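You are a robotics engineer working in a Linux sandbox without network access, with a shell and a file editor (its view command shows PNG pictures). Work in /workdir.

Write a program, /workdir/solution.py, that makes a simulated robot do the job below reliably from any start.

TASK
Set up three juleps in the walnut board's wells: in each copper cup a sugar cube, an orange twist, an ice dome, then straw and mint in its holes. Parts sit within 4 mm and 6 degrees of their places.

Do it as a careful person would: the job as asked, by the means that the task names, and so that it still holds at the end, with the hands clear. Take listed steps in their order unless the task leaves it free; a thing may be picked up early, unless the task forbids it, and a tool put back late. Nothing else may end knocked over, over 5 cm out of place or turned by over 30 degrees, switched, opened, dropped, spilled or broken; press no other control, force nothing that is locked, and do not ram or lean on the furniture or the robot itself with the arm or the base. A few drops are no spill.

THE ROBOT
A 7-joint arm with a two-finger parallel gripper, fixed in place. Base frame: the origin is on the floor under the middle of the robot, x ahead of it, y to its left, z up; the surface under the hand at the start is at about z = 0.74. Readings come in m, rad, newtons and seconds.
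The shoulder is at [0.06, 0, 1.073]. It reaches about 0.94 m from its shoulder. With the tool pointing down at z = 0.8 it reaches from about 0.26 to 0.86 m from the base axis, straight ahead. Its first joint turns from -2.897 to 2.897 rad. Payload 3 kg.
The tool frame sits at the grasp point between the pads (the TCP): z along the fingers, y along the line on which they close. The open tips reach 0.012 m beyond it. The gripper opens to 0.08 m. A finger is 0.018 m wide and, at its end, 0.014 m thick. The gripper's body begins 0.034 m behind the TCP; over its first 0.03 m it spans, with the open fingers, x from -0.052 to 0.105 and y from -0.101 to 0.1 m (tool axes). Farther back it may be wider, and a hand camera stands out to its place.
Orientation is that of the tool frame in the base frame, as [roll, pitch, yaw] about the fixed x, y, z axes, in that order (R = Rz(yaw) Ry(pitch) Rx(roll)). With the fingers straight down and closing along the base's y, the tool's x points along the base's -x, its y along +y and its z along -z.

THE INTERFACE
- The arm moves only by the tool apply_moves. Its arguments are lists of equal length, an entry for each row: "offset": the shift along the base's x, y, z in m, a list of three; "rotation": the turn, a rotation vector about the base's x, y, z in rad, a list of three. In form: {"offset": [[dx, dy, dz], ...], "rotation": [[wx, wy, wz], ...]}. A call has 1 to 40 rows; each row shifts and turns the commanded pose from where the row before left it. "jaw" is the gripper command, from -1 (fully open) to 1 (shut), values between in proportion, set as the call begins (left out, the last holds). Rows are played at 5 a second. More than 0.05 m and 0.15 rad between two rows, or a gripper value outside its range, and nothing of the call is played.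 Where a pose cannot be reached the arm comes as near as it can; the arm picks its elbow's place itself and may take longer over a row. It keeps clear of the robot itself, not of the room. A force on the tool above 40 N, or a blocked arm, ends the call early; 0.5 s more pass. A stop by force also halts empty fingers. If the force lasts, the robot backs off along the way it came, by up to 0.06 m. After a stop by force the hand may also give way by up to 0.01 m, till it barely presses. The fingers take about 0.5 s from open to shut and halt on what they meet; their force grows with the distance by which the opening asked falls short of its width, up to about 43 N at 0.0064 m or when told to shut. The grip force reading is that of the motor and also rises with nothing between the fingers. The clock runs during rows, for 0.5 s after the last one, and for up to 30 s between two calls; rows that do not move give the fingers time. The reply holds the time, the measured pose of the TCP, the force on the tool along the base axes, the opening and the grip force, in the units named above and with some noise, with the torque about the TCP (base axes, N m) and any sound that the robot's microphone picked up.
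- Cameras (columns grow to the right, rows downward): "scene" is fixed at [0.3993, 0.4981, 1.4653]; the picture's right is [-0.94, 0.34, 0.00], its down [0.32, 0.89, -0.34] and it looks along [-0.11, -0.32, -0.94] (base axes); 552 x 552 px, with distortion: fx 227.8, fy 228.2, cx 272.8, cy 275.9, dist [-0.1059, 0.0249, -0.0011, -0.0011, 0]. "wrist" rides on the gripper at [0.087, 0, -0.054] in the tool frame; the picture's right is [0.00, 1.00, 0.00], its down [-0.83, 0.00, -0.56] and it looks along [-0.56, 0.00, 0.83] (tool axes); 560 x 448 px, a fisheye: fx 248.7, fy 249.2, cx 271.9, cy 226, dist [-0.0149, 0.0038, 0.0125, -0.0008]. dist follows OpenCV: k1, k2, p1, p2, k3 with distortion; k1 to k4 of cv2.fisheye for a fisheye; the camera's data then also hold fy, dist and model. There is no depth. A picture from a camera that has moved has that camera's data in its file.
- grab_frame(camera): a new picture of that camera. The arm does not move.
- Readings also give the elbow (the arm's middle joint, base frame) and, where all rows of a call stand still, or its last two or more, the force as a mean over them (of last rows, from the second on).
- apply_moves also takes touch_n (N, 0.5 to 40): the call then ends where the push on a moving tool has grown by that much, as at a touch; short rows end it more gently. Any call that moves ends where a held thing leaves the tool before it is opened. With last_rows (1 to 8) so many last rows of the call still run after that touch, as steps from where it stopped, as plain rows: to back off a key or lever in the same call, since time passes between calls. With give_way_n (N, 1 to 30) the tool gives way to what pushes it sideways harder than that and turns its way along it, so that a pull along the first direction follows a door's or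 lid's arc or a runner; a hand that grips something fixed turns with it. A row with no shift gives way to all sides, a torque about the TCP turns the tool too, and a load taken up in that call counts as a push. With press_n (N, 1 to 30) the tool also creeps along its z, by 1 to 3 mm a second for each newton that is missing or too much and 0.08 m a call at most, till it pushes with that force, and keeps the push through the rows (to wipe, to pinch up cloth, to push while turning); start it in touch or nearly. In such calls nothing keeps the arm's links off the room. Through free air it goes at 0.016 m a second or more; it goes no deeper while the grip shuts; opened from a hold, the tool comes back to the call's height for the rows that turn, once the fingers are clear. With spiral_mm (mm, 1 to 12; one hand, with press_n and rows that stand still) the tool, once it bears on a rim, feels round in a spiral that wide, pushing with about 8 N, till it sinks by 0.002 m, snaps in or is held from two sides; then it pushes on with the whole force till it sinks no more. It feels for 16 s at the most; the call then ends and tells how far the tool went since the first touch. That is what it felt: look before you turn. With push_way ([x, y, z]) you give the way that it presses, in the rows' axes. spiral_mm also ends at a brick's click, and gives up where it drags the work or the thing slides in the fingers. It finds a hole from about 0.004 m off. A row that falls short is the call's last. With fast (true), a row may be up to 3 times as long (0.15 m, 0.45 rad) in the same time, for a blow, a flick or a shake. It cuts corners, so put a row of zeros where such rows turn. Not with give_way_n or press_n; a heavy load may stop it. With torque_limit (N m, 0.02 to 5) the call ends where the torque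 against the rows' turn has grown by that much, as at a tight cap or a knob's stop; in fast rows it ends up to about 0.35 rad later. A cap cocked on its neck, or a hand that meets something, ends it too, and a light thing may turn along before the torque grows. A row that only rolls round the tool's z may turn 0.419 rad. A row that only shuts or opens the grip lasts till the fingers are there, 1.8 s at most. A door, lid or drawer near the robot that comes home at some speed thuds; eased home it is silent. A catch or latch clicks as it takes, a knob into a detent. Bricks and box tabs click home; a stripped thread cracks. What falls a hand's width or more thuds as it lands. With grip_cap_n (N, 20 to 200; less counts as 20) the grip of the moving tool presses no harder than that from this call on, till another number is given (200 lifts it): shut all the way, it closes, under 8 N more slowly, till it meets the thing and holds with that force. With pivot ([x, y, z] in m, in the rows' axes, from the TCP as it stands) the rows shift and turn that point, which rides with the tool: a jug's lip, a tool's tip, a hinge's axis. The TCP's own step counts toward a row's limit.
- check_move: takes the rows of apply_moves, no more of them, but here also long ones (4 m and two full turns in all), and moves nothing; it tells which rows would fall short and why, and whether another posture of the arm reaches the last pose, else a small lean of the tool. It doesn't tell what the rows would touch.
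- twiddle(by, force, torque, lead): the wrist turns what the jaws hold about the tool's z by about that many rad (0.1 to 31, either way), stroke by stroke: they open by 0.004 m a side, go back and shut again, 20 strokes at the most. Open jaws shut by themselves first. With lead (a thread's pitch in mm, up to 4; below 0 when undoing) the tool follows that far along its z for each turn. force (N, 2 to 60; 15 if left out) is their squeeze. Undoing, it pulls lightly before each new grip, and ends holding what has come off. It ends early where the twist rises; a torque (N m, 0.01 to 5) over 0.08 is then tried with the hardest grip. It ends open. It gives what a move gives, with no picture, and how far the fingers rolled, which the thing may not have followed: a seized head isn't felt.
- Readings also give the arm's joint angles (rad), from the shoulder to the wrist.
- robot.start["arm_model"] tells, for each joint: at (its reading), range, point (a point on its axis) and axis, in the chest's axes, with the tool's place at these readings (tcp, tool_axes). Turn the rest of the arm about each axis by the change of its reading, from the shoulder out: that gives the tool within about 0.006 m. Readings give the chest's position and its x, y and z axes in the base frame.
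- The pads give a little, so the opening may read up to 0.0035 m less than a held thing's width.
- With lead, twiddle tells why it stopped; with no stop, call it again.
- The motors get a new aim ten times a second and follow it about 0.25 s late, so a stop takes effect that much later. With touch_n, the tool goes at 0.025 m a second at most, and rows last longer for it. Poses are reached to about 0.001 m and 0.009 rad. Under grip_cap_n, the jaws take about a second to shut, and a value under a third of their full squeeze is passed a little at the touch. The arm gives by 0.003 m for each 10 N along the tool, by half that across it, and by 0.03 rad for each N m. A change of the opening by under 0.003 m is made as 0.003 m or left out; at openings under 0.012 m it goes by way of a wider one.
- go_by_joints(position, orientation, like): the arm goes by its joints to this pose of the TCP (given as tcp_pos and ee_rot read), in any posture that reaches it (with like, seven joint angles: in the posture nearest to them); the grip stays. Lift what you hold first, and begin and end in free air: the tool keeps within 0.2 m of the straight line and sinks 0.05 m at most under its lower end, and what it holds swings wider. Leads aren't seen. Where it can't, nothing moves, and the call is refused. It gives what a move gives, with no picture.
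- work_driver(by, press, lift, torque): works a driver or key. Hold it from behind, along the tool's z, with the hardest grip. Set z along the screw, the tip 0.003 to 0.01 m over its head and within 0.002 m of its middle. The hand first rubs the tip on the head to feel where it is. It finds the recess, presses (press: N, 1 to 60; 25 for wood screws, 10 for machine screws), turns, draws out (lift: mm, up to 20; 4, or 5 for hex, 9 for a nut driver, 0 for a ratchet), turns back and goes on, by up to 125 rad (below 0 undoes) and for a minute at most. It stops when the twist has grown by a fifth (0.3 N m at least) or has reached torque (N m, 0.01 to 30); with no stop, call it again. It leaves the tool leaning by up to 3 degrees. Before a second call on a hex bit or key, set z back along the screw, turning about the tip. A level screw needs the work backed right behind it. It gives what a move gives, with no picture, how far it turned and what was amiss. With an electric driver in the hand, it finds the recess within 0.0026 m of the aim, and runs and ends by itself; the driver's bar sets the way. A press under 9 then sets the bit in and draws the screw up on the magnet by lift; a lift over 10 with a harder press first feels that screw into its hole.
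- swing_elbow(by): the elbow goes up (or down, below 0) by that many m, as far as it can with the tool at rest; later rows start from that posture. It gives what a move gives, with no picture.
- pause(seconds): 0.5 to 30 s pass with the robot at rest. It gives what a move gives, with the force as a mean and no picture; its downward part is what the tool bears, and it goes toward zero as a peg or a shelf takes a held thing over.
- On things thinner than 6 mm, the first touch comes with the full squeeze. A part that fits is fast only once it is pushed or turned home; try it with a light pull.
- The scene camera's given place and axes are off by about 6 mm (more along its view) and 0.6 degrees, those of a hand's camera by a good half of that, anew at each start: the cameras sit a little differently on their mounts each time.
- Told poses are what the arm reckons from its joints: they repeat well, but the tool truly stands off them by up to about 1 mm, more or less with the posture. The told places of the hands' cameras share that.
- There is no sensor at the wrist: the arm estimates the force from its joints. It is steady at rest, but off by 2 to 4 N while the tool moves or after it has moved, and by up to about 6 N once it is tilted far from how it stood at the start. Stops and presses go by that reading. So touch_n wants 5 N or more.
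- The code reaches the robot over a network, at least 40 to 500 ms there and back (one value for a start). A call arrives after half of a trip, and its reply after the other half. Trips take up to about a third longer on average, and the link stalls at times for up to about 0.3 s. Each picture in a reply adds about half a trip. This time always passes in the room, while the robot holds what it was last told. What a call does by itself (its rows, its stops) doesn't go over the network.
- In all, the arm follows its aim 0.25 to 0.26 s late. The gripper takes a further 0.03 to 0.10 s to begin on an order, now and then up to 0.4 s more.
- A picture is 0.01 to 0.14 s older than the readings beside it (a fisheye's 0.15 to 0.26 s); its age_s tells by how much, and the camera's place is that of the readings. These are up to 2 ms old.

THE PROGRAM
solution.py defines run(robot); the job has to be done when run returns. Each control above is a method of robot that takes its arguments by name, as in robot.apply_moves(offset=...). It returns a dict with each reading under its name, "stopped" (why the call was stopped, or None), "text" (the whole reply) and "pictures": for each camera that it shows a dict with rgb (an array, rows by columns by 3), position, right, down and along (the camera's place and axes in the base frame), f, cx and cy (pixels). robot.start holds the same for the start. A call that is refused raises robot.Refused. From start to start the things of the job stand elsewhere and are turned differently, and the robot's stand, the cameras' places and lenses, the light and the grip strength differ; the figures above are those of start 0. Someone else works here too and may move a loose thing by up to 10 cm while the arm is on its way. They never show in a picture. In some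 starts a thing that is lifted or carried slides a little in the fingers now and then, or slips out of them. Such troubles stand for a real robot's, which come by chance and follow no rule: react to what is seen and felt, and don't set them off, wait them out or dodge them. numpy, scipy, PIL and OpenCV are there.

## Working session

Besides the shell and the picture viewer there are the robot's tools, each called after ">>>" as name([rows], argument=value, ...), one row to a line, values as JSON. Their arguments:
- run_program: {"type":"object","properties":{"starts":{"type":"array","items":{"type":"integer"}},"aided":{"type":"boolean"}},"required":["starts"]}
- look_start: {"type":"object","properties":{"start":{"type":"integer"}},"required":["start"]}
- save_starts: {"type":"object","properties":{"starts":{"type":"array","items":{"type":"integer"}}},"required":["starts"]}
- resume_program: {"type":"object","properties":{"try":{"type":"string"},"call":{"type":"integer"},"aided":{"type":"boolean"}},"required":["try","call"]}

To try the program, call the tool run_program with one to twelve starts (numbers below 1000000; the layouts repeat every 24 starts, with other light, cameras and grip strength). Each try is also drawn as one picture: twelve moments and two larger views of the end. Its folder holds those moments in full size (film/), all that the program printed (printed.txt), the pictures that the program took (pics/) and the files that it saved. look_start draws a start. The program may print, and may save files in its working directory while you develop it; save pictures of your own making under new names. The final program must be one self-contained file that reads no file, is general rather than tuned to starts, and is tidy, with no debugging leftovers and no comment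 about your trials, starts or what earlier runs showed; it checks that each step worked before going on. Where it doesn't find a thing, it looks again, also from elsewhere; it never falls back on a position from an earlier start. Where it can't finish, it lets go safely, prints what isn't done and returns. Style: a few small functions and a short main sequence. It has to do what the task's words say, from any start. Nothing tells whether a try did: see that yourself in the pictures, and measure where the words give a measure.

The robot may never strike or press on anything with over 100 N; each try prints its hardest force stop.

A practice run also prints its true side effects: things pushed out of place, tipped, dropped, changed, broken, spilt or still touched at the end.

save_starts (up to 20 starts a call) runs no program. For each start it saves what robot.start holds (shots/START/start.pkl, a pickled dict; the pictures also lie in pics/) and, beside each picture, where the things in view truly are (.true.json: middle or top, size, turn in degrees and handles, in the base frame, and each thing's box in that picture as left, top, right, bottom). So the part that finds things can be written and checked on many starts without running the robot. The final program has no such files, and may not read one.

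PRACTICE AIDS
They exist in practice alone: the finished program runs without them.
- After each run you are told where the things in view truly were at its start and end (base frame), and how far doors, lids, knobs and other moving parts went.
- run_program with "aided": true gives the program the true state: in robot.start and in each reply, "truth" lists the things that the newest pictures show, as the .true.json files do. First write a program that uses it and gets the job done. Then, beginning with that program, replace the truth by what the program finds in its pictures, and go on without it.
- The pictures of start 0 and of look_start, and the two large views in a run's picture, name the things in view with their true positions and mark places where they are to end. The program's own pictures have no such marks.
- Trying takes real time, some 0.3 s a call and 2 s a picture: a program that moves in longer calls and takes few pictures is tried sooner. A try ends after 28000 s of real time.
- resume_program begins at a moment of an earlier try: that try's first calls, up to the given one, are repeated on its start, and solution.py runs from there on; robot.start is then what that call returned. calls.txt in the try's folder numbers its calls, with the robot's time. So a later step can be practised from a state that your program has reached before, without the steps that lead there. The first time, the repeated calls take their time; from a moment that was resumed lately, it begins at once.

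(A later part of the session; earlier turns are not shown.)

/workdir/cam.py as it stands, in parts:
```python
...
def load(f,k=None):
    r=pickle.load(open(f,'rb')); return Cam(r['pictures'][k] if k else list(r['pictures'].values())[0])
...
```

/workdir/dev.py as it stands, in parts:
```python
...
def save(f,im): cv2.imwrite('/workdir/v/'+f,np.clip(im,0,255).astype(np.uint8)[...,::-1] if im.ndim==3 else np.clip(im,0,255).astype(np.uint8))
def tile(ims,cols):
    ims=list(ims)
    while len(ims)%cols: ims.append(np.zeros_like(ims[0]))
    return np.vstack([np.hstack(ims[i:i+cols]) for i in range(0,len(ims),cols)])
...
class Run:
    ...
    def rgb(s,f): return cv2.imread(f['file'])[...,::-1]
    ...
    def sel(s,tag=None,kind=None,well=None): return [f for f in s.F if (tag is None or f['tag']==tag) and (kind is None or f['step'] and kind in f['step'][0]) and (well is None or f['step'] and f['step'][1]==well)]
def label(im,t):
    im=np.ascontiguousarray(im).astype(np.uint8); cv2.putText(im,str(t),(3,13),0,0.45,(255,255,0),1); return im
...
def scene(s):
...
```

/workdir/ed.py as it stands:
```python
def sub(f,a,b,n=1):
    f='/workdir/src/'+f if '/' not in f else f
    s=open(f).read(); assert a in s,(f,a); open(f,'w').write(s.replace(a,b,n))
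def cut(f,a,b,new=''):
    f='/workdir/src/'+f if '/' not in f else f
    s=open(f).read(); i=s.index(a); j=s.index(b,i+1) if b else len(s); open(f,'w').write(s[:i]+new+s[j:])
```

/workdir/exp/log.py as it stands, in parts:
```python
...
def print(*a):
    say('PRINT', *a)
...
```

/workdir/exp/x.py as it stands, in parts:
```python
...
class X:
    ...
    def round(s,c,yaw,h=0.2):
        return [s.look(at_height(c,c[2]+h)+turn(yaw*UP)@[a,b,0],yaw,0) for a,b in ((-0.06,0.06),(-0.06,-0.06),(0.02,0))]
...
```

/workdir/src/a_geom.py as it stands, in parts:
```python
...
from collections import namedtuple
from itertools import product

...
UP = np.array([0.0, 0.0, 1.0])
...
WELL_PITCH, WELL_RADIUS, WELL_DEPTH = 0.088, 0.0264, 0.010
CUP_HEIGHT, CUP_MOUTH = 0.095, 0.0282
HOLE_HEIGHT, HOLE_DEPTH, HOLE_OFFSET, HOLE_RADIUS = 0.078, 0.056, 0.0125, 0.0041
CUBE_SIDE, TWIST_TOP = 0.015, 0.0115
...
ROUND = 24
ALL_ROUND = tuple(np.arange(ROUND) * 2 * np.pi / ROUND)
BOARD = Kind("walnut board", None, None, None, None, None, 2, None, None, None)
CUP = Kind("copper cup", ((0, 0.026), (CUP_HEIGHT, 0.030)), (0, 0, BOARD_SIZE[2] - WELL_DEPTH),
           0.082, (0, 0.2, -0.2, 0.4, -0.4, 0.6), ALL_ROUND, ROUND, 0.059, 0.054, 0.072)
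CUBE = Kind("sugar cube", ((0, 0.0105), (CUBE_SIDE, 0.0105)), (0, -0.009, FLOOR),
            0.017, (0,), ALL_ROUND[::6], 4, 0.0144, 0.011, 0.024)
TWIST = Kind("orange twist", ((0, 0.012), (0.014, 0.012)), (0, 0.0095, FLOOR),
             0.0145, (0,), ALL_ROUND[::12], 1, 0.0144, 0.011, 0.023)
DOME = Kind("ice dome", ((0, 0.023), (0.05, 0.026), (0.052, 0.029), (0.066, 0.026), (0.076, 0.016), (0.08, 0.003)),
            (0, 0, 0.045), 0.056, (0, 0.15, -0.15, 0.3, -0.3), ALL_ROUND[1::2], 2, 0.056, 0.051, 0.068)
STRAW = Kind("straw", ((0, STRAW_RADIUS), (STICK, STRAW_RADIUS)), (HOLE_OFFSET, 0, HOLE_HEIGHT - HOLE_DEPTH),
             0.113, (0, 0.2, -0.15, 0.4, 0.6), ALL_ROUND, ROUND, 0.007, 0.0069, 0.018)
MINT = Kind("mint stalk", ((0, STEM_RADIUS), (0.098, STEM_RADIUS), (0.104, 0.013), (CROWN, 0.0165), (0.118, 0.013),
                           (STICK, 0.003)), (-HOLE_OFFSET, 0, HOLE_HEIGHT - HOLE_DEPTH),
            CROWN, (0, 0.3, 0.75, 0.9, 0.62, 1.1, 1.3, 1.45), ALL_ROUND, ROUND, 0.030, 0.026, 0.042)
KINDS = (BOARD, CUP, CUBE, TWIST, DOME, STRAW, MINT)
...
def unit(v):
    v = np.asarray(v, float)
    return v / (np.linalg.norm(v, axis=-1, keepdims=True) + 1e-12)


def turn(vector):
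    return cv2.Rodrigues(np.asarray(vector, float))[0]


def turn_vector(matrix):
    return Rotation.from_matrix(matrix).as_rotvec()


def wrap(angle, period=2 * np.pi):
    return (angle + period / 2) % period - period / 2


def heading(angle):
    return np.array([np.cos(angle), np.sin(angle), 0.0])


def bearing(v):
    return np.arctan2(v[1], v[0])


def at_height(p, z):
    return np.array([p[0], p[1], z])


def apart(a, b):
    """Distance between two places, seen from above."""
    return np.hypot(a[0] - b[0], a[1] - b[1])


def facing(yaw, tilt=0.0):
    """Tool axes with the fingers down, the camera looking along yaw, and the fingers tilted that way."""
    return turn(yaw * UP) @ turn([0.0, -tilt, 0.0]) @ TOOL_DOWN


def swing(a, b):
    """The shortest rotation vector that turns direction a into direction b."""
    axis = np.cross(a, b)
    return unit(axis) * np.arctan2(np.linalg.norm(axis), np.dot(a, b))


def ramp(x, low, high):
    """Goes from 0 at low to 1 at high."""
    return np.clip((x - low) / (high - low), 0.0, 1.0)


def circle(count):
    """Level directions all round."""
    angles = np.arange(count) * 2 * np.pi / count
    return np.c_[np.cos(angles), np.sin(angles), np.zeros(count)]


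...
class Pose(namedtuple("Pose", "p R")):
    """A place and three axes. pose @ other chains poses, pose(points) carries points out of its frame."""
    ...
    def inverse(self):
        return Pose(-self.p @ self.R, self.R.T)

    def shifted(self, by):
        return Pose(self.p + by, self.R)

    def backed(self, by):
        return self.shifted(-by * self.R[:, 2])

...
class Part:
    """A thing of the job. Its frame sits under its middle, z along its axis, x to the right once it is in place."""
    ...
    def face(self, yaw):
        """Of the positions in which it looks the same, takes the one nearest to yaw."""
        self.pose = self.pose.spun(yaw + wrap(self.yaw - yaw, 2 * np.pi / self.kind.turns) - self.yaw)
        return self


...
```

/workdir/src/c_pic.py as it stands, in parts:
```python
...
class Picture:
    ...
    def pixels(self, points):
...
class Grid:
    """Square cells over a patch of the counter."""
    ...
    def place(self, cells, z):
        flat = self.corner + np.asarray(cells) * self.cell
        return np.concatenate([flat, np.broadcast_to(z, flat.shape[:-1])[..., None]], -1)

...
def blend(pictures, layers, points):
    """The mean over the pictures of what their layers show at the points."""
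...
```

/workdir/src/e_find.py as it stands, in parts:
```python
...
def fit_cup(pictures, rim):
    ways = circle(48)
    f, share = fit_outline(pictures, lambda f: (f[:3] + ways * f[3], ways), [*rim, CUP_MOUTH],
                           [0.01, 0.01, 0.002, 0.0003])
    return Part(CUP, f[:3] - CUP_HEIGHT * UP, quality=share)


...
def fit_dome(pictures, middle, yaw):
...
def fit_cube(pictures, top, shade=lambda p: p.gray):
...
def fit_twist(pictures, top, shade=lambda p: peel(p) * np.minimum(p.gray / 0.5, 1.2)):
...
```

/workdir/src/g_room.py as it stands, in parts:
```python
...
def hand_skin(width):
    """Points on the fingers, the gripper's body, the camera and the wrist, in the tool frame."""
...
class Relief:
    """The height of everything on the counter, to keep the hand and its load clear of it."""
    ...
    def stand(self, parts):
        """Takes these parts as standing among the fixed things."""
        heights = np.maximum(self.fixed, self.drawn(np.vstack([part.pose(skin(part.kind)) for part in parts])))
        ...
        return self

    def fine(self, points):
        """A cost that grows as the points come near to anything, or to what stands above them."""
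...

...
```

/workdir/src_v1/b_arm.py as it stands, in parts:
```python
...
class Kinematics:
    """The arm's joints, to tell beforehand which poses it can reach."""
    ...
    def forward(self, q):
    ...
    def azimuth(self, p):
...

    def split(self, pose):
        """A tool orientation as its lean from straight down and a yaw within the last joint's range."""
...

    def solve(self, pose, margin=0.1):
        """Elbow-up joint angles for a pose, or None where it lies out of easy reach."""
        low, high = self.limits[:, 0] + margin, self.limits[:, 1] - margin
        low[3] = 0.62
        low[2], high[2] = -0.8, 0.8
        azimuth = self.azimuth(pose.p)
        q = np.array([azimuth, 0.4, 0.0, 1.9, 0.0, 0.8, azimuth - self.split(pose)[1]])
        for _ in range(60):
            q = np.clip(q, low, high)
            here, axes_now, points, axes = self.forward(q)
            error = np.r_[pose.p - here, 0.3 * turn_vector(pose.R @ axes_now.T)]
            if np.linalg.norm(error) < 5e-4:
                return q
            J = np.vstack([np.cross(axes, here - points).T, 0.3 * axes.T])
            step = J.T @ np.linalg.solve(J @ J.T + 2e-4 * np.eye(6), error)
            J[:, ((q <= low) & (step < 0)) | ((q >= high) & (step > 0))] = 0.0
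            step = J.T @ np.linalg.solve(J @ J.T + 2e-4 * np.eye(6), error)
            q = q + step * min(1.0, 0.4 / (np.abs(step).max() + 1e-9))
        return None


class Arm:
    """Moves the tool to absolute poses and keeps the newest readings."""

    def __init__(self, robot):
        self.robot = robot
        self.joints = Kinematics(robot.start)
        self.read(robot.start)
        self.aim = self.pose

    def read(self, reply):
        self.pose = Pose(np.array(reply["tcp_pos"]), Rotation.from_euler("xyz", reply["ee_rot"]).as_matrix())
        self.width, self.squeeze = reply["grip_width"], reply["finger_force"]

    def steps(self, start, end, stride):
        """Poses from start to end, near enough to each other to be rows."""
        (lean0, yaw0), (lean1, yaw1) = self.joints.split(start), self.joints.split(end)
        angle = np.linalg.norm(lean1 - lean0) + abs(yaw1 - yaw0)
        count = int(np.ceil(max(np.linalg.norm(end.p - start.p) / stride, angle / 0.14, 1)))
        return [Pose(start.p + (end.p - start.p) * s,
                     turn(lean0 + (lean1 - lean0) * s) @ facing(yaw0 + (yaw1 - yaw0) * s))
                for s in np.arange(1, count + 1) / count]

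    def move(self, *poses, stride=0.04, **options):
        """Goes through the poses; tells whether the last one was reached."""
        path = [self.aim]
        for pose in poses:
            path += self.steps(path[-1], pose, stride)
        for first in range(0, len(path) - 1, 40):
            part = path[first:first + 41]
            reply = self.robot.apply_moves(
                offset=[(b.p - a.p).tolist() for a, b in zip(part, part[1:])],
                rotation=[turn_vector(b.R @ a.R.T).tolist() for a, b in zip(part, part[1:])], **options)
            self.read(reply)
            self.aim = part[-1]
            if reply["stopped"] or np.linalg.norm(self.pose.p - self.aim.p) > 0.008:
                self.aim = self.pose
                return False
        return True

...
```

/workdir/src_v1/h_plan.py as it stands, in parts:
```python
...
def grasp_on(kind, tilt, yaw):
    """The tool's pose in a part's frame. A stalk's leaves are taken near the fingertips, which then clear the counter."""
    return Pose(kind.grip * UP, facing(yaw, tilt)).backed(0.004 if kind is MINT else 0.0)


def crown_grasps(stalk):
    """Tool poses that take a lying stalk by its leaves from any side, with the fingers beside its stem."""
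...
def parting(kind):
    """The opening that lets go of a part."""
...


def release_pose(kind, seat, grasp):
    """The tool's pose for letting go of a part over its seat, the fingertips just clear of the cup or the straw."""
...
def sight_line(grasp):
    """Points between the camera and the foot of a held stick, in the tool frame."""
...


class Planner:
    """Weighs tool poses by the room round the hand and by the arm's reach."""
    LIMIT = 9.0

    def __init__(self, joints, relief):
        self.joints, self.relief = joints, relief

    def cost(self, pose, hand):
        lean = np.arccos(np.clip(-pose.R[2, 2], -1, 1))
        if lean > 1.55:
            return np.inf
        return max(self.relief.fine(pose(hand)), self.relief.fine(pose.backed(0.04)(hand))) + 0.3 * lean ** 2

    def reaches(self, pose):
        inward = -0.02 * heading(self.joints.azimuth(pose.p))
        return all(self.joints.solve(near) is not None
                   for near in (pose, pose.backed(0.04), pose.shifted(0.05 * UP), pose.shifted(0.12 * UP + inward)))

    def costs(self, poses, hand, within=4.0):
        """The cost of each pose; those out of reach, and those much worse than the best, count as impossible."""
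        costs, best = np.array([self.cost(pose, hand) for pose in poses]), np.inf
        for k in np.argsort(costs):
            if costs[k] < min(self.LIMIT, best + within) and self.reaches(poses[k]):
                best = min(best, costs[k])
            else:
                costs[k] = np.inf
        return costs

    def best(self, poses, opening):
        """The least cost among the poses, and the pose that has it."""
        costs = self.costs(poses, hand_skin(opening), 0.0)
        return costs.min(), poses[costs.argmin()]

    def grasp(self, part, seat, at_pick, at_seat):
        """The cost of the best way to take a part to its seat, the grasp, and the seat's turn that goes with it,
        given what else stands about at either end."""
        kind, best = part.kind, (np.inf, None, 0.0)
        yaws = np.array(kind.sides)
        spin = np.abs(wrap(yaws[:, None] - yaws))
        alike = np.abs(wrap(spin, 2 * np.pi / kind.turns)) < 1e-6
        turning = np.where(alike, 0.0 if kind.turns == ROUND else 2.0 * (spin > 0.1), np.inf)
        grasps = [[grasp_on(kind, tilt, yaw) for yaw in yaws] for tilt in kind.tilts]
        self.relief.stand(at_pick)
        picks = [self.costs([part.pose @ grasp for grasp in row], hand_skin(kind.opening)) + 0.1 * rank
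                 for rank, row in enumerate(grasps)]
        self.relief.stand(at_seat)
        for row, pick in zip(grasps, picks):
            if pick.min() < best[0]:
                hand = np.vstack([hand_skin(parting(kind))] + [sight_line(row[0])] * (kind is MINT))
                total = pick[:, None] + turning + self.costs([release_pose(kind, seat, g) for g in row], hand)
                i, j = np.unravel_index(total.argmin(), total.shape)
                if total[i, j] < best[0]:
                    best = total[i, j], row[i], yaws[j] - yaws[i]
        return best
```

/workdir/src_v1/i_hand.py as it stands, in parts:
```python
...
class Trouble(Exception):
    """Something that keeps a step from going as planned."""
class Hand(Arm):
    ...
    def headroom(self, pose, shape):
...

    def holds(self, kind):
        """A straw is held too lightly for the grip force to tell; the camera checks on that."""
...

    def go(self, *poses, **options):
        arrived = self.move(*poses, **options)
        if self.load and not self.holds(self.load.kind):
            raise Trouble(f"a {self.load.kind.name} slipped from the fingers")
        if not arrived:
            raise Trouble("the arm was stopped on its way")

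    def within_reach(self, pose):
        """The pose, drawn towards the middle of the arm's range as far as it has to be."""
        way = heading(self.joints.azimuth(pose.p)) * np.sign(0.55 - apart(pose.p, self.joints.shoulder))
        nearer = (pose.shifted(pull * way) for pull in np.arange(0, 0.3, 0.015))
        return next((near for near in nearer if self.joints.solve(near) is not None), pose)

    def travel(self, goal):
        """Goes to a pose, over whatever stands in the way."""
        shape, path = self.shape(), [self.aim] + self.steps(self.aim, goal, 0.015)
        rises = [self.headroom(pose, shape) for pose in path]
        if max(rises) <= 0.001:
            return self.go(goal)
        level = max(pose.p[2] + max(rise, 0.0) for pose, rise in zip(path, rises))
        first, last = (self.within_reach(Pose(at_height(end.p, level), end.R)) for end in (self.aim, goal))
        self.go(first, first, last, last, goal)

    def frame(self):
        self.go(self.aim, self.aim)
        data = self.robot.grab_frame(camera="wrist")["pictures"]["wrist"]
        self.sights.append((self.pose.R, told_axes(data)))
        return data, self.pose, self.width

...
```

```bash
cd /workdir && python - <<'E'
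from ed import *
cut('b_arm.py','    def solve(self','        azimuth = self.azimuth(pose.p)','''    def swivel(self, q):
        """How far the elbow is swung aside from its highest place."""
        shoulder, elbow, wrist = self.forward(q)[2][[0, 3, 4]]
        normal = unit(np.cross(wrist - shoulder, elbow - shoulder))
        return np.arcsin(abs(normal[2]) / np.hypot(*unit(wrist - shoulder)[:2]) / 1.001)

    def forearm(self, q):
        """Points round the forearm, whose wrist end bulges to one side."""
        _, _, points, axes = self.forward(q)
        rim = 0.056 * circle(16) @ turn(swing(UP, axes[5])).T
        return np.vstack([points[4] - back * axes[4] + side * axes[5] + rim
                          for back in (0.0, 0.07, 0.14, 0.21) for side in (-0.05, 0.0, 0.065, 0.13)])

    def solve(self, pose):
        """Elbow-up joint angles for a pose, or None where it lies out of easy reach."""
        low, high = self.limits[:, 0] + 0.06, self.limits[:, 1] - 0.06
        low[2:4], high[2] = (-0.1, 0.56), 0.1
''')
cut('b_arm.py','class Arm:','    def steps(','''class Arm:
    """Moves the tool to absolute poses and keeps the newest readings."""

    def __init__(self, robot):
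        self.robot = robot
        self.joints = Kinematics(robot.start)
        self.read(robot.start)
        self.aim, self.resting = self.pose, False

    def read(self, reply):
        self.pose = Pose(np.array(reply["tcp_pos"]), Rotation.from_euler("xyz", reply["ee_rot"]).as_matrix())
        self.q, self.stopped = np.array(reply["joint angles"]), reply.get("stopped")
        self.width, self.squeeze = reply["grip_width"], reply["finger_force"]

''')
cut('b_arm.py','    def move(self',None,'''    def miss(self):
        """How far the tool stands from its aim, a turn of a tenth of a radian counting as a centimetre."""
        return max(np.linalg.norm(self.pose.p - self.aim.p), 0.1 * np.linalg.norm(turn_vector(self.pose.R @ self.aim.R.T)))

    def play(self, *poses, stride=0.04, **options):
        """Sends the rows that lead through the poses; tells whether they all ran."""
        path = [self.aim]
        for pose in poses:
            path += self.steps(path[-1], pose, stride)
        self.resting = len(poses) > 2 and poses[-1] is poses[-3]
        for first in range(0, len(path) - 1, 40):
            part = path[first:first + 41]
            self.read(self.robot.apply_moves(
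                offset=[(b.p - a.p).tolist() for a, b in zip(part, part[1:])],
                rotation=[turn_vector(b.R @ a.R.T).tolist() for a, b in zip(part, part[1:])], **options))
            self.aim = part[-1]
            if self.stopped or self.miss() > 0.012:
                self.aim, self.resting = self.pose, False
                return False
        return True

    def move(self, *poses, **options):
        """Goes through the poses, making up for a small shortfall; tells whether the last one was reached."""
        for _ in range(3):
            if not self.play(*poses, **options):
                return False
            if self.miss() < 0.002:
                return True
            self.aim, poses = self.pose, poses[-1:]
        return False

    def feel(self, *poses):
        """Goes slowly through the poses; tells whether it got there without touching anything."""
        return self.play(*poses, touch_n=6)

    def rest(self):
        if not self.resting:
            self.play(self.aim, self.aim, self.aim)

    def open(self, width, rows=2):
        self.play(*[self.aim] * rows, jaw=float(np.clip(1 - width / 0.04, -1, 1)), grip_cap_n=20)
        self.resting = False

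    def by_joints(self, pose):
        """Goes to a pose in free air and takes the elbow-up posture there."""
        like = self.joints.solve(pose)
        if like is not None:
            with suppress(self.robot.Refused):
                self.read(self.robot.go_by_joints(position=pose.p.tolist(), like=like.tolist(),
                                                  orientation=Rotation.from_matrix(pose.R).as_euler("xyz").tolist()))
                self.aim, self.resting = self.pose, False

    def raise_elbow(self):
        if self.joints.swivel(self.q) > 0.15:
            with suppress(self.robot.Refused):
                self.read(self.robot.swing_elbow(by=0.2))
                self.move(self.aim)
''')
sub('a_geom.py','from itertools import product','from contextlib import suppress\nfrom itertools import product')
cut('i_hand.py','    def go(self','    def within_reach','''    def check_load(self):
        if self.load and not self.holds(self.load.kind):
            raise Trouble(f"a {self.load.kind.name} slipped from the fingers")

    def go(self, *poses, **options):
        arrived = self.move(*poses, **options)
        self.check_load()
        if not arrived:
            raise Trouble("the arm was stopped on its way")

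''')
cut('i_hand.py','    def travel(self','        data = self.robot','''    def pass_over(self, goal):
        """Goes to a pose, over whatever stands in the way; tells whether the joints could follow."""
        shape, path = self.shape(), [self.aim] + self.steps(self.aim, goal, 0.015)
        rises, way = [self.headroom(pose, shape) for pose in path], []
        if max(rises) > 0.001:
            level = max(pose.p[2] + max(rise, 0.0) for pose, rise in zip(path, rises))
            way = [self.within_reach(Pose(at_height(end.p, level), end.R)) for end in (self.aim, self.aim, goal, goal)]
        arrived = self.move(*way, goal, goal, goal, goal)
        self.check_load()
        if self.stopped:
            raise Trouble("the arm met something on its way")
        return arrived

    def aloft(self, pose):
        """A pose like this one, high over the counter and at an easy reach."""
        return self.within_reach(Pose(at_height(self.joints.shoulder, 1.09) + 0.47 * heading(self.joints.azimuth(pose.p)),
                                      pose.R))

    def travel(self, goal):
        """Goes to a pose; where the arm has wound itself up on the way, it unwinds high over the counter."""
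        if self.pass_over(goal) and self.joints.swivel(self.q) < 0.5 and abs(self.q[0]) < 2.6:
            return
        if self.pass_over(self.aloft(self.aim)) or self.pose.p[2] > 0.97:
            self.by_joints(self.aloft(goal))
        if not self.pass_over(goal):
            raise Trouble("the arm couldn't get to a place")

    def frame(self):
        self.rest()
        self.check_load()
''')
cut('h_plan.py','class Planner:',None,'''class Planner:
    """Weighs tool poses by the room round the hand and by the arm's reach."""
    LIMIT = 11.0

    def __init__(self, joints, relief):
        self.joints, self.relief, self.shunned = joints, relief, []

    def cost(self, pose, hand):
        lean = np.arccos(np.clip(-pose.R[2, 2], -1, 1))
        if lean > 1.55:
            return np.inf
        failed = sum(np.linalg.norm(pose.p - other.p) < 0.012 and np.abs(pose.R - other.R).max() < 0.4
                     for other in self.shunned)
        return max(self.relief.fine(pose(hand)), self.relief.fine(pose.backed(0.04)(hand))) + 0.3 * lean ** 2 + 3 * failed

    def strain(self, pose, rise):
        """The cost of reaching a pose, and the same pose this much higher, with the arm."""
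        postures = []
        for near in (pose, pose.backed(0.03), pose.shifted(rise * UP)):
            postures.append(self.joints.solve(near))
            if postures[-1] is None:
                return np.inf
        forearm = self.joints.forearm(postures[0])
        return self.relief.fine(forearm) + 0.3 * self.relief.fine(forearm - 0.03 * UP) + 2 * ramp(postures[0][3], 0.8, 0.5)

    def costs(self, poses, hand, rise=0.025, within=4.0):
        """The cost of each pose; those out of reach, and those much worse than the best, count as impossible."""
        costs, best = np.array([self.cost(pose, hand) for pose in poses]), np.inf
        for k in np.argsort(costs):
            costs[k] += self.strain(poses[k], rise) if costs[k] < min(self.LIMIT, best + within) else np.inf
            best = min(best, costs[k])
        return np.where(costs < self.LIMIT, costs, np.inf)

    def best(self, poses, opening):
        """The least cost among the poses, and the pose that has it."""
        costs = self.costs(poses, hand_skin(opening), within=0.0)
        return costs.min(), poses[costs.argmin()]

    def grasp(self, part, seat, at_pick, at_seat):
        """The cost of the best way to take a part to its seat, the grasp, and the seat's turn that goes with it,
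        given what else stands about at either end."""
        kind, best = part.kind, (np.inf, None, 0.0)
        yaws, rise = np.array(kind.sides), 0.07 if kind in (DOME, STRAW, MINT) else 0.025
        spin = np.abs(wrap(yaws[:, None] - yaws))
        alike = np.abs(wrap(spin, 2 * np.pi / kind.turns)) < 1e-6
        turning = np.where(alike, 0.0 if kind.turns == ROUND else 0.3 * (spin > 0.1), np.inf)
        picking, seating = copy(self).among(at_pick), copy(self).among(at_seat)
        for rank, tilt in enumerate(kind.tilts):
            grasps = [grasp_on(kind, tilt, yaw) for yaw in yaws]
            if 0.15 * rank < best[0]:
                pick = picking.costs([part.pose @ grasp for grasp in grasps], hand_skin(kind.opening)) + 0.15 * rank
                if pick.min() < best[0]:
                    hand = np.vstack([hand_skin(parting(kind))] + [sight_line(grasps[0])] * (kind is MINT))
                    total = pick[:, None] + turning + seating.costs([release_pose(kind, seat, g) for g in grasps], hand, rise)
                    i, j = np.unravel_index(total.argmin(), total.shape)
                    best = min(best, (total[i, j], grasps[i], yaws[j] - yaws[i]), key=lambda option: option[0])
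        return best

    def among(self, parts):
        self.relief = copy(self.relief).stand(parts)
        return self
''')
sub('a_geom.py','from contextlib import suppress\n','from contextlib import suppress\nfrom copy import copy\n')
sub('h_plan.py','''    """The tool's pose in a part's frame. A stalk's leaves are taken near the fingertips, which then clear the counter."""
    return Pose(kind.grip * UP, facing(yaw, tilt)).backed(0.004 if kind is MINT else 0.0)''','''    """The tool's pose in a part's frame. Leaves, and things taken aslant, are held nearer to the fingertips."""
    return Pose(kind.grip * UP, facing(yaw, tilt)).backed(0.004 * (kind is MINT or abs(tilt) > 0.5))''')
sub('a_geom.py','0.082, (0, 0.2, -0.2, 0.4, -0.4, 0.6), ALL_ROUND, ROUND, 0.059, 0.054, 0.072)','0.084, (0, 0.2, -0.2, 0.4, -0.4, 0.6, -0.6, 0.8, 1.0), ALL_ROUND, ROUND, 0.0585, 0.054, 0.072)')
sub('a_geom.py','0.017, (0,), ALL_ROUND[::6]','0.0178, (0,), ALL_ROUND[::6]')
sub('a_geom.py','(0, 0.15, -0.15, 0.3, -0.3), ALL_ROUND[1::2]','(0, 0.15, -0.15, 0.3, -0.3, 0.55, 0.8, 1.0), ALL_ROUND[1::2]')
E
cat > t29.py <<'E'
from dev import *
for s in map(int,sys.argv[1:]):
    d,parts=scene(s); o,n=d['o'],d['n']; K=Kinematics(d['start']); t=time.time()
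    rel=Relief(d['points'],parts,o,heading(n)); pl=Planner(K,rel)
    board=parts[0].face(n-np.pi/2); loose=[p for p in parts[1:] if p.kind is not BOARD]; placed=[]; J=[{} for _ in range(3)]; txt=''
    for kind,ks in [(k,(2,1,0)) for k in KINDS[1:5]]+[(kd,(k,)) for k in (2,1,0) for kd in (STRAW,MINT)]:
        txt+=' '+kind.name.split()[-1][:5]
        for k in ks:
            host={CUP.name:board,STRAW.name:J[k].get(DOME.name),MINT.name:J[k].get(DOME.name)}.get(kind.name) or J[k][CUP.name]
            seat=Pose(host.foot+board.pose.R@(np.array(kind.seat)+(kind is CUP)*np.array([(k-1)*WELL_PITCH,0,0])),board.pose.R)
            opts=[]
            for p in loose:
                if p.kind is kind:
                    if kind.turns in(2,4): p.face(n-np.pi/2)
                    others=[board]+[q for q in loose+placed if q is not p]
                    opts.append((*pl.grasp(p,seat,others,[q for q in others if q is not host or kind in (CUP,STRAW,MINT)]),p))
            if not opts: txt+=' -'; continue
            c,g,spin,p=min(opts,key=lambda x:x[0]); loose.remove(p)
            txt+=' %.1f'%c
            if g is not None and abs(g.R[2,0])>0.01: txt+='(%.1f)'%np.arcsin(-g.R[2,0])
            if kind is MINT and c>3.5: rel.stand([board]+loose+placed); txt+='[%.1f]'%pl.best(crown_grasps(p),0.042)[0]
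            p.pose=seat; placed.append(p); J[k][kind.name]=p
    print(s,'%.0fs'%(time.time()-t),txt)
E
python t29.py 51 57 64 70 72 73 74 78 79 81 82
```

```text
51 16s  cup 0.0 0.0 0.2(0.2) cube 2.5 2.6 0.1 twist 3.0 3.0 0.4 dome 0.2(0.1) 0.2(0.1) 0.3(-0.1) straw 0.7(0.4) stalk 0.7(0.8) straw 1.0(0.6) stalk 0.8(0.8) straw 0.8(0.6) stalk inf[8.3]
57 8s  cup 0.0 0.0 0.2(0.2) cube 2.5 2.5 0.8 twist 3.0 3.0 0.0 dome 0.0 0.0 0.0 straw 0.0 stalk 4.1(1.4)[0.1] straw 0.0 stalk inf[6.2] straw 0.0 stalk inf[1.5]
64 7s  cup 0.0 0.0 0.0 cube 2.6 0.0 0.7 twist 3.0 0.0 0.0 dome 0.0 0.0 0.0 straw 0.0 stalk inf[0.0] straw 0.0 stalk inf[inf] straw 0.0 stalk inf[8.9]
70 8s  cup 0.0 0.0 0.0 cube 2.6 3.0 3.0 twist 3.0 inf inf dome 0.0 0.0 0.0 straw 0.0 stalk 0.1 straw 0.0 stalk 0.8(0.8) straw 0.0 stalk inf[2.7]
72 9s  cup 0.0 0.0 0.0 cube 2.5 2.6 4.5 twist 3.0 3.0 0.9 dome 0.2 0.7(0.3) 0.8(-0.3) straw 0.0 stalk 1.0(0.8) straw 0.0 stalk inf[0.9] straw 0.0 stalk inf[inf]
73 14s  cup 0.0 0.2(0.2) 1.0(0.6) cube 2.5 2.5 1.0 twist 3.0 3.0 4.9 dome 0.2 2.7(0.3) 1.1 straw 0.0 stalk 1.0(0.8) straw 0.0 stalk inf[0.0] straw 0.0 stalk inf[7.5]
74 12s  cup 0.0 0.0 1.4(0.6) cube 2.6 2.6 0.8 twist 3.0 3.0 3.2 dome 0.0 0.0 0.0 straw 0.2(0.2) stalk 12.2(1.3)[0.0] straw 0.2(0.2) stalk inf[inf] straw 0.2(0.2) stalk inf[0.2]
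78 9s  cup 0.0 0.0 0.2(0.2) cube 2.4 0.0 0.8 twist 3.0 3.0 8.9 dome 0.0 0.0 0.0 straw 0.0 stalk 0.7(0.8) straw 0.0 stalk 3.1(1.1) straw 0.0 stalk inf[inf]
79 8s  cup 0.0 0.0 0.0 cube 2.5 2.6 0.4 twist 3.0 3.0 0.0 dome 0.0 0.0 0.0 straw 0.0 stalk 2.7(1.3) straw 0.0 stalk 8.7(1.4)[0.8] straw 0.0 stalk inf[0.1]
81 8s  cup 0.0 0.0 0.2(0.2) cube 2.5 2.6 2.7 twist 3.0 3.0 0.9 dome 0.0 0.0 0.0 straw 0.0 stalk 4.2(1.4)[0.1] straw 0.0 stalk inf[7.3] straw 0.0 stalk inf[inf]
82 8s  cup 0.0 0.0 0.0 cube 2.4 2.6 1.0 twist 3.0 3.0 6.8 dome 0.0 0.0 0.0 straw 0.2(0.2) stalk 4.6(1.4)[0.0] straw 0.0 stalk inf[0.0] straw 0.0 stalk inf[1.1]
```

```bash
cd /workdir && cat > t30.py <<'E'
from dev import *
ims=[]
for s in (72,73,74,78,79,81,82):
    r=Run(f'039_start{s}'); out={}
    for f in r.sel('fetch/take'):
        kind=[k for k in KINDS if k.name==f['step'][0]][0]
        if kind in (STRAW,MINT): continue
        P=[p for p in map(true_part,f['truth']) if p and p.kind is kind]; tgt=f['p']+0.04*f['R'][:,2]
        if not P: continue
        p=min(P,key=lambda p:apart(p.foot,tgt)); pic=[r.pic(f)]
        if apart(p.foot,tgt)>0.012: p=Part(kind,at_height(tgt,p.foot[2]),p.yaw); tag='MOVED'
        else: tag=''
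        q={CUP.name:lambda:fit_cup(pic,p.pose(CUP_HEIGHT*UP)),DOME.name:lambda:fit_dome(pic,p.pose(HOLE_HEIGHT*UP),p.yaw),CUBE.name:lambda:fit_cube(pic,p.pose(CUBE_SIDE*UP)),TWIST.name:lambda:fit_twist(pic,p.pose(TWIST_TOP*UP))}[kind.name]()
        out.setdefault(kind.name[-5:],[]).append('%s%.2f/%.0f'%(tag,q.quality,apart(q.foot,p.foot)*1e3))
    print(s,' | '.join(k+' '+' '.join(v[:7]) for k,v in out.items()))
    for f in r.sel('set_in','cup')[:1]+r.sel('fetch','cup')[:1]:
        pic=r.pic(f); im=pic.rgb.copy()
        for u in pic.pixels((pic.tool@Pose(*f['held']))(np.vstack([0.026*circle(40),0.03*circle(40)+0.095*UP]))): cv2.circle(im,tuple(int(x) for x in u),1,(0,255,0),-1)
        ims.append(label(cv2.resize(im[100:400,130:430],None,fx=1.2,fy=1.2),s))
save('a.png',tile(ims[:12],4))
E
python t30.py
```

```text
72 r cup 0.89/1 0.95/0 0.99/1 |  cube 0.98/1 1.00/0 | twist 0.68/2 0.63/2 0.61/2 |  dome 1.00/1 0.89/0 MOVED0.00/0
73 r cup 0.94/1 0.91/0 0.86/0 0.78/3 0.94/0 |  cube 1.00/1 1.00/1 1.00/1 | twist 0.68/1 0.78/1 0.73/1 0.71/2 0.61/1 0.69/1 0.67/1 |  dome 1.00/1 MOVED0.91/0 1.00/1
74 r cup 0.94/1 0.78/1 |  cube 0.50/29 1.00/1 | twist 0.68/0 0.71/1 0.52/2 0.80/1 0.72/1 |  dome MOVED1.00/1 1.00/0
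78 r cup 0.85/1 0.93/1 0.92/1 |  cube 1.00/1 1.00/1 1.00/1 | twist 0.84/0 0.76/1 |  dome 1.00/0 MOVED0.47/1 1.00/0
79 r cup 0.97/1 0.75/1 1.00/1 |  cube 1.00/1 1.00/1 1.00/0 | twist 0.62/2 MOVED0.12/19 0.65/1 |  dome 0.98/1 1.00/0 0.98/0
81 r cup 0.97/1 0.98/1 MOVED0.41/4 0.96/2 |  cube 1.00/1 1.00/0 | twist 0.68/1 0.65/1 |  dome 1.00/1
82 r cup MOVED0.34/4 1.00/1 0.32/1 0.86/1 0.96/1 0.91/1
```

View /workdir/v/a.png

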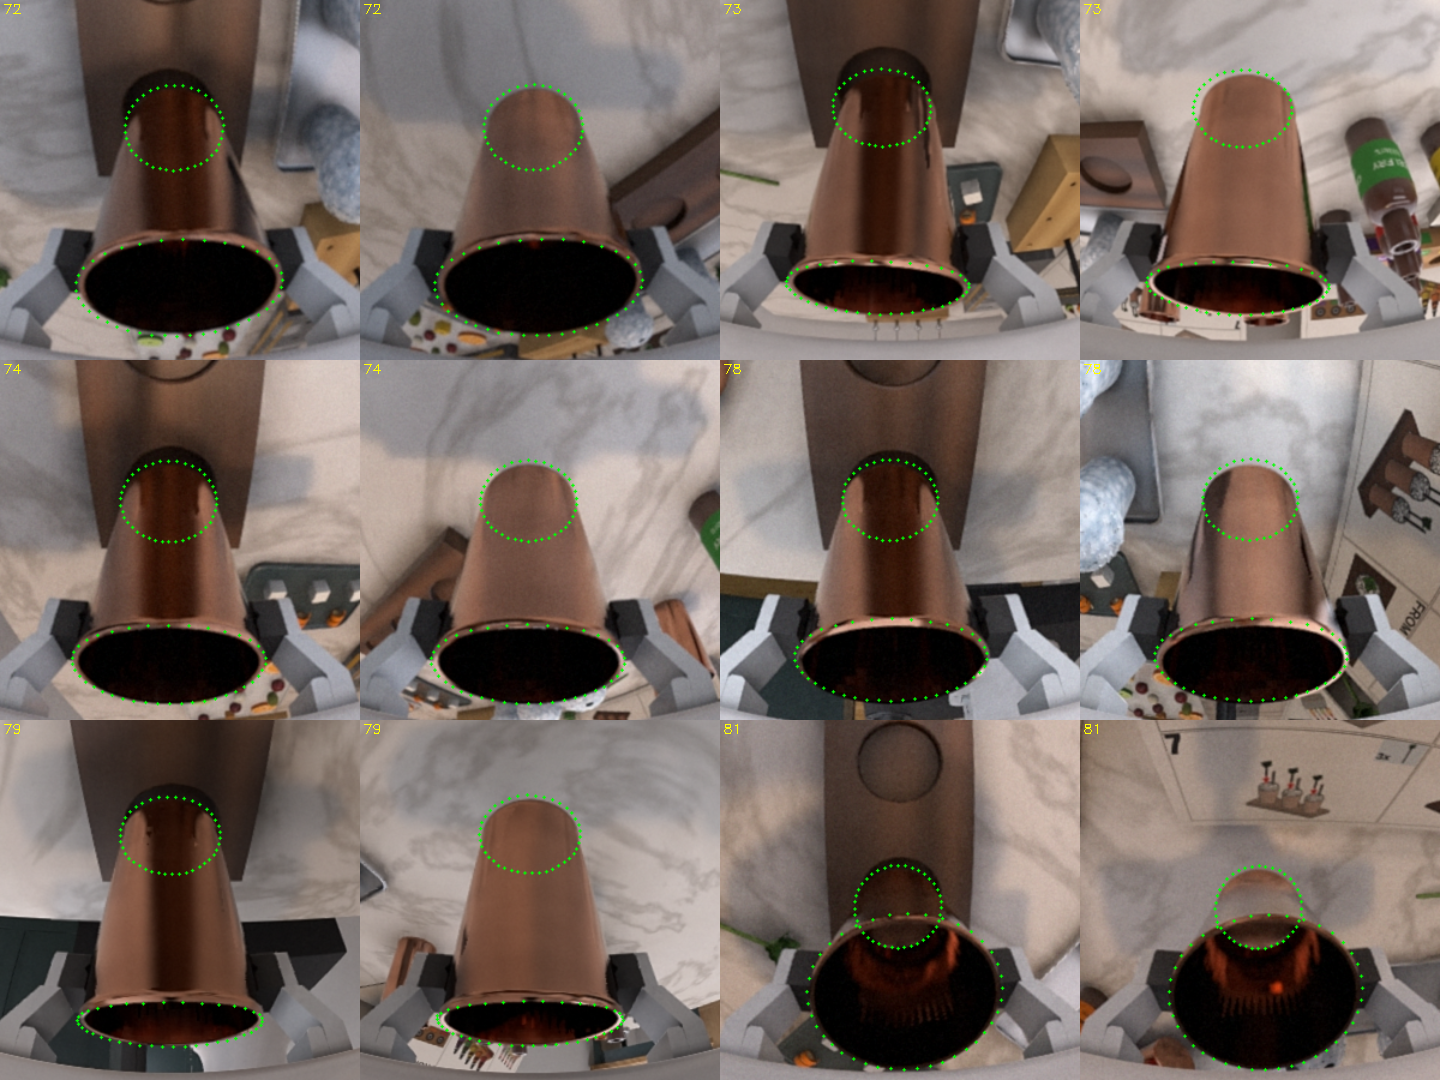

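```bash
cd /workdir && cat exp/m5.py; cat runs/041_start17/printed.txt | cut -c1-200 | head -30; python - <<'E'
from dev import *
for s in (72,73,74,78,79):
    r=Run(f'039_start{s}'); C=r.L['calls']; seq=[]; out=[]
    for i,c in enumerate(C):
        if 'pinch_lightly' in c['tag'] or ('grip' in c['tag'] and c['grip_width'] and c['grip_width']<0.016 and c['grip_width']>0.0 and c['name']!='grab_frame' and c['tcp_pos'][2]>0.83):
            seq.append(c)
        elif seq:
            out.append(seq); seq=[]
    for q in out[:5]: print(s,' '.join('%.1f/%.1f'%(c['grip_width']*1e3,c['finger_force']) for c in q[1::3] if c['grip_width']))
E
```

```text
def run(robot):
    h=resumed(robot); h.open(0.045); h.move(Pose(at_height(h.aim.p,1.05),h.aim.R))
    h.mount=np.array([-0.0009,-0.002,0.0044,-0.0028,-0.0006,-0.0028]); h.white=np.array([238.,209,186])
    seat=Pose(np.array([0.5598,0.2187,0.819]),turn(np.radians(-88)*UP)); S=seat.inverse()
    def tr():
        t=truth_near(robot,'mint',seat.p); return t and '%s t%d'%(S(t['centre'])[:2]*1e3,t['tilt'])
    def see():
        h.open(0.06)
        M=fit_planted(MINT,[h.look(seat.p+0.205*UP-0.1*heading(y),y,0.3) for y in (-0.8,0.75,2.3)],seat.p)
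        print('    seen foot',S(M.foot)[:2]*1e3,'mouth',S(M.pose(0.056*UP))[:2]*1e3,'tilt %.1f q %.2f'%(np.degrees(np.arccos(M.way[2])),M.quality),tr()); return M
    M=see(); first=True
    for dz,steps in TRIALS:
        if M.quality<0.6: break
        print(dz,steps)
        g=grasp_on(MINT,0,np.pi/2-M.yaw); G=M.pose@g
        h.open(0.042); h.move(Pose(at_height(h.aim.p,1.0),h.aim.R),G.backed(0.06)); h.move(G.backed(0.01)); h.move(G); h.move(G)
        h.grip(M,g)
        def goal(z): 
            now=h.pose@h.held
            return Pose(seat.p+z*UP,turn(swing(now.R[:,2],UP))@now.R)@h.held.inverse()
        h.move(goal(0.003),stride=0.004); h.move(goal(0.09),stride=0.015)
        for _ in range(2):
            pic=h.snap(); st=fit_held(pic,MINT,pic.tool@h.held); print('    held moved',(st.foot-(pic.tool@h.held).p)@pic.tool.R*1e3,'q %.2f'%st.quality)
            h.held=pic.tool.inverse()@st.pose; h.move(goal(0.09))
        print('    air',tr())
        h.move(goal(0.062)); h.settle(seat); h.move(goal(0.004),stride=0.01); h.settle(seat)
        h.move(h.aim.shifted(UP*(seat.p[2]+dz*1e-3-(h.pose@h.held).p[2]))); h.move(h.aim)
        now=h.pose@h.held; print('    est foot',S(now.p)*1e3,'mouth',S(now(0.056*UP))[:2]*1e3,'w %.1f f %.1f'%(h.width*1e3,h.squeeze),tr())
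        h.load=None; w=h.width
        for s in steps:
            h.open(w+s*1e-3); h.move(h.aim); print('      open w %.1f f %.1f'%(h.width*1e3,h.squeeze),tr())
        h.move(h.aim.backed(0.05),stride=0.015); M=see()
TRIALS=[(0,(12,)),(0,(1.2,12)),(1,(1.2,12)),(-1,(1.2,12)),(0,(-0.3,2.7,12)),(2,(1.2,12)),(0,(1.2,12)),(0,(12,))]
    seen foot [ 3.4 -2.9] mouth [-2.1  2.8] tilt 8.1 q 1.00 [-3.2  3.3] t8
0 (12,)
    held moved [-3.5 -0.3 -0. ] q 0.97
    held moved [-0.1 -0.2 -0. ] q 0.97
    air [1.7 0.1] t2
    est foot [0.5 0.3 0.5] mouth [0.8 0.4] w 30.0 f 12.8 [1.7 0.1] t1
      open w 42.2 f 0.0 [-3.3  1.3] t6
    seen foot [ 3.2 -0.4] mouth [-2.2  0.8] tilt 5.7 q 1.00 [-3.3  1.3] t6
0 (1.2, 12)
    held moved [-2.2  1.2 -0. ] q 0.96
    held moved [-0.1 -0.  -0. ] q 0.98
    air [0.7 1.2] t1
    est foot [ 0.  -0.4 -0. ] mouth [ 0.3 -0.4] w 30.0 f 12.2 [ 0.7 -0.8] t1
      open w 31.4 f 1.8 [-3.3 -0.7] t6
      open w 41.4 f 0.0 [-3.3 -0.7] t6
    seen foot [ 3.2 -1.4] mouth [-2.3 -0.3] tilt 5.7 q 1.00 [-3.3 -0.7] t6
1 (1.2, 12)
    held moved [-2.3  1.  -0. ] q 0.97
    held moved [-0.3  0.1 -0. ] q 0.98
    air [-0.3  1.2] t2
    est foot [0.  0.9 1.2] mouth [0.1 0.7] w 30.0 f 12.7 [0.7 0.2] t1
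      open w 31.4 f 1.9 [-3.3 -0.7] t6
      open w 42.5 f 0.0 [-3.3 -0.7] t6
    seen foot [ 2.7 -1.7] mouth [-2.5 -0.4] tilt 5.5 q 1.00 [-3.3 -0.7] t6
-1 (1.2, 12)
    held moved [-2.1  2.1 -0. ] q 0.97
    held moved [-0.3  0.  -0. ] q 0.98
    air [0.8 2.2] t1
    est foot [-0.3  0.2 -0. ] mouth [ 0.  -0.3] w 30.0 f 12.7 [ 0.7 -0.8] t1
      open w 31.4 f 0.6 [-3.3 -0.7] t6
72 7.1/0.0 8.5/0.1 8.8/0.1 7.8/0.1 7.8/0.0 7.8/0.0 7.5/0.1 8.8/0.2 7.8/0.2 7.8/0.1 7.5/0.1 7.1/0.1 8.2/0.0 8.5/0.1 8.8/0.1 7.5/0.0 6.8/1.4 7.5/0.0 7.5/0.0 7.1/0.0 8.5/0.1 7.1/0.0 8.2/0.0 6.8/1.1 7.5/0.0
72 7.1/0.1 8.2/0.0 8.2/0.0 6.8/1.3 7.5/0.0 7.1/0.1 6.8/1.1 7.5/0.0 8.2/0.1 8.2/0.1 7.5/0.2 8.8/0.0 7.8/0.0 7.5/0.1 7.1/0.0 8.2/0.1 7.5/0.1 7.1/0.1 8.5/0.0 6.8/0.9 7.5/0.0 7.1/0.1 8.5/0.1 6.8/0.5 7.5/0.1
72 7.5/0.1 6.8/0.1 7.8/0.0 7.8/0.1 7.5/0.2 7.1/0.0 8.2/0.1 8.5/0.1 7.1/0.1 8.5/0.2 7.8/0.0 7.8/0.1 7.5/0.1 7.8/0.1 7.5/0.1 6.8/1.2 7.5/0.0 7.1/0.0 8.2/0.0 8.5/0.0 7.8/0.1 7.8/0.0 7.5/0.0 6.8/0.5 7.5/0.0
72 7.5/0.0 7.1/0.0 8.2/0.0 8.5/0.1 8.8/0.0 7.8/0.1 7.8/0.0 7.5/0.1 7.8/0.0 7.8/0.2 7.5/0.3 8.8/0.1 7.8/0.0 7.5/0.1 6.8/0.2 7.8/0.0 7.8/0.1 7.1/0.1 8.8/0.0 7.1/0.1 6.8/1.3 7.5/0.1 7.1/0.1 8.5/0.1 6.8/1.1
72 7.1/0.0 8.5/0.0 7.1/0.2 7.8/0.1 7.8/0.1 7.8/0.1 7.5/0.1 8.8/0.0 7.8/0.1 7.5/0.1 7.1/0.0 8.2/0.1 8.5/0.1 7.1/0.1 8.2/0.1 8.5/0.0 6.8/0.5 7.5/0.1 7.1/0.0 8.5/0.0 7.5/0.0 7.1/0.1 8.5/0.0 6.8/2.2
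73 8.0/0.1 8.0/0.0 8.0/0.1 8.0/0.0 7.0/1.3 8.0/0.0 8.0/0.0 8.0/0.1 7.7/0.0 7.7/0.0 7.0/0.0 7.0/2.5
74 7.6/0.0 7.6/0.1 9.0/0.0 7.8/0.0 7.4/0.0 8.8/0.0 7.1/0.3 8.3/0.2 8.7/0.1 7.1/1.3 8.3/0.1 7.1/2.4
74 7.8/0.0 7.1/0.1 8.5/0.2 9.0/0.1 7.1/1.4 8.3/0.1 8.4/0.1 9.0/0.1 7.1/0.4 7.6/0.1 7.0/3.7
78 7.5/2.6
78 7.5/0.5 7.5/0.5 8.7/0.1 7.5/0.1 7.2/1.2 8.4/0.1 7.8/0.1 7.8/0.1 7.5/0.0 9.0/0.1 7.8/0.2 7.5/0.0 8.7/0.1 7.8/0.0 7.8/0.1 7.5/0.0 7.8/0.1 7.8/0.0 7.8/0.1 7.5/0.1 7.8/0.1 7.8/0.1 7.8/0.1 6.4/0.1 6.1/0.0
78 7.0/0.1 7.8/0.1 7.5/0.0 9.0/0.2 8.1/0.1 8.1/0.1 8.4/0.0 8.7/0.1 6.7/0.1 6.1/0.0 8.4/0.1 9.0/0.0 7.8/0.0 7.5/0.2 7.8/0.1 7.8/0.1 7.8/0.0 7.5/0.1 7.8/0.1 7.8/0.0 7.8/0.1 6.7/0.1 7.5/0.2 6.1/0.1 7.8/0.1
78 7.2/1.6
78 7.5/0.1 7.2/0.0 8.4/0.1 8.7/0.0 7.5/0.0 7.0/0.0 8.1/0.0 8.4/0.0 9.0/0.1 7.8/0.0 7.5/0.0 8.7/0.1 7.5/0.0 7.5/0.1 6.4/0.0 8.7/0.0 7.5/0.0 6.4/0.0 8.7/0.1 7.5/0.0 7.5/0.0 7.8/0.1 7.8/0.1 7.8/0.1 7.0/0.1
79 7.0/1.8
79 7.9/0.1 7.9/0.1 7.9/0.1 7.9/0.1 7.9/0.0 7.7/0.0 7.7/0.1 7.4/0.0 7.0/0.4 8.1/0.1 7.0/1.9
79 7.7/0.0 7.6/0.0 7.6/0.7 7.4/1.2 7.4/1.5 7.2/1.4 7.2/1.9
```

```bash
cd /workdir && cat > t31.py <<'E'
from dev import *
ims=[]; D=[]
for s in (72,73,74,78,79,81):
    r=Run(f'039_start{s}')
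    for e in r.L['events']:
        if e[2]==TWIST.name:
            P=[r.pic(f) for f in r.F[e[1]-3:e[1]]]; seat=Pose(*e[4]); t=e[5]
            g=Grid([0,0],0.03,0.0002); pts=seat(g.points(0.009)-[0,0.0095,0])
            rgb=blend(P,[np.float32(p.rgb)/r.L['white'].astype(np.float32) for p in P],pts)[::-1]
            ims.append(label(np.clip(255*(rgb*2.2)**0.7,0,255),'%d %s y%.0f t%d'%(s,np.round(seat.inverse()(t['centre'])[:2]*1e3),np.degrees(wrap(np.radians(t['yaw'])-bearing(seat.R[:,0]))),t['tilt'])))
            D.append((s,[f for f in r.F[e[1]-3:e[1]]],tuple(seat),t))
pickle.dump(D,open('/tmp/tw.pkl','wb'))
save('a.png',tile(ims,5))
E
python t31.py
```

```text
(no output)
```

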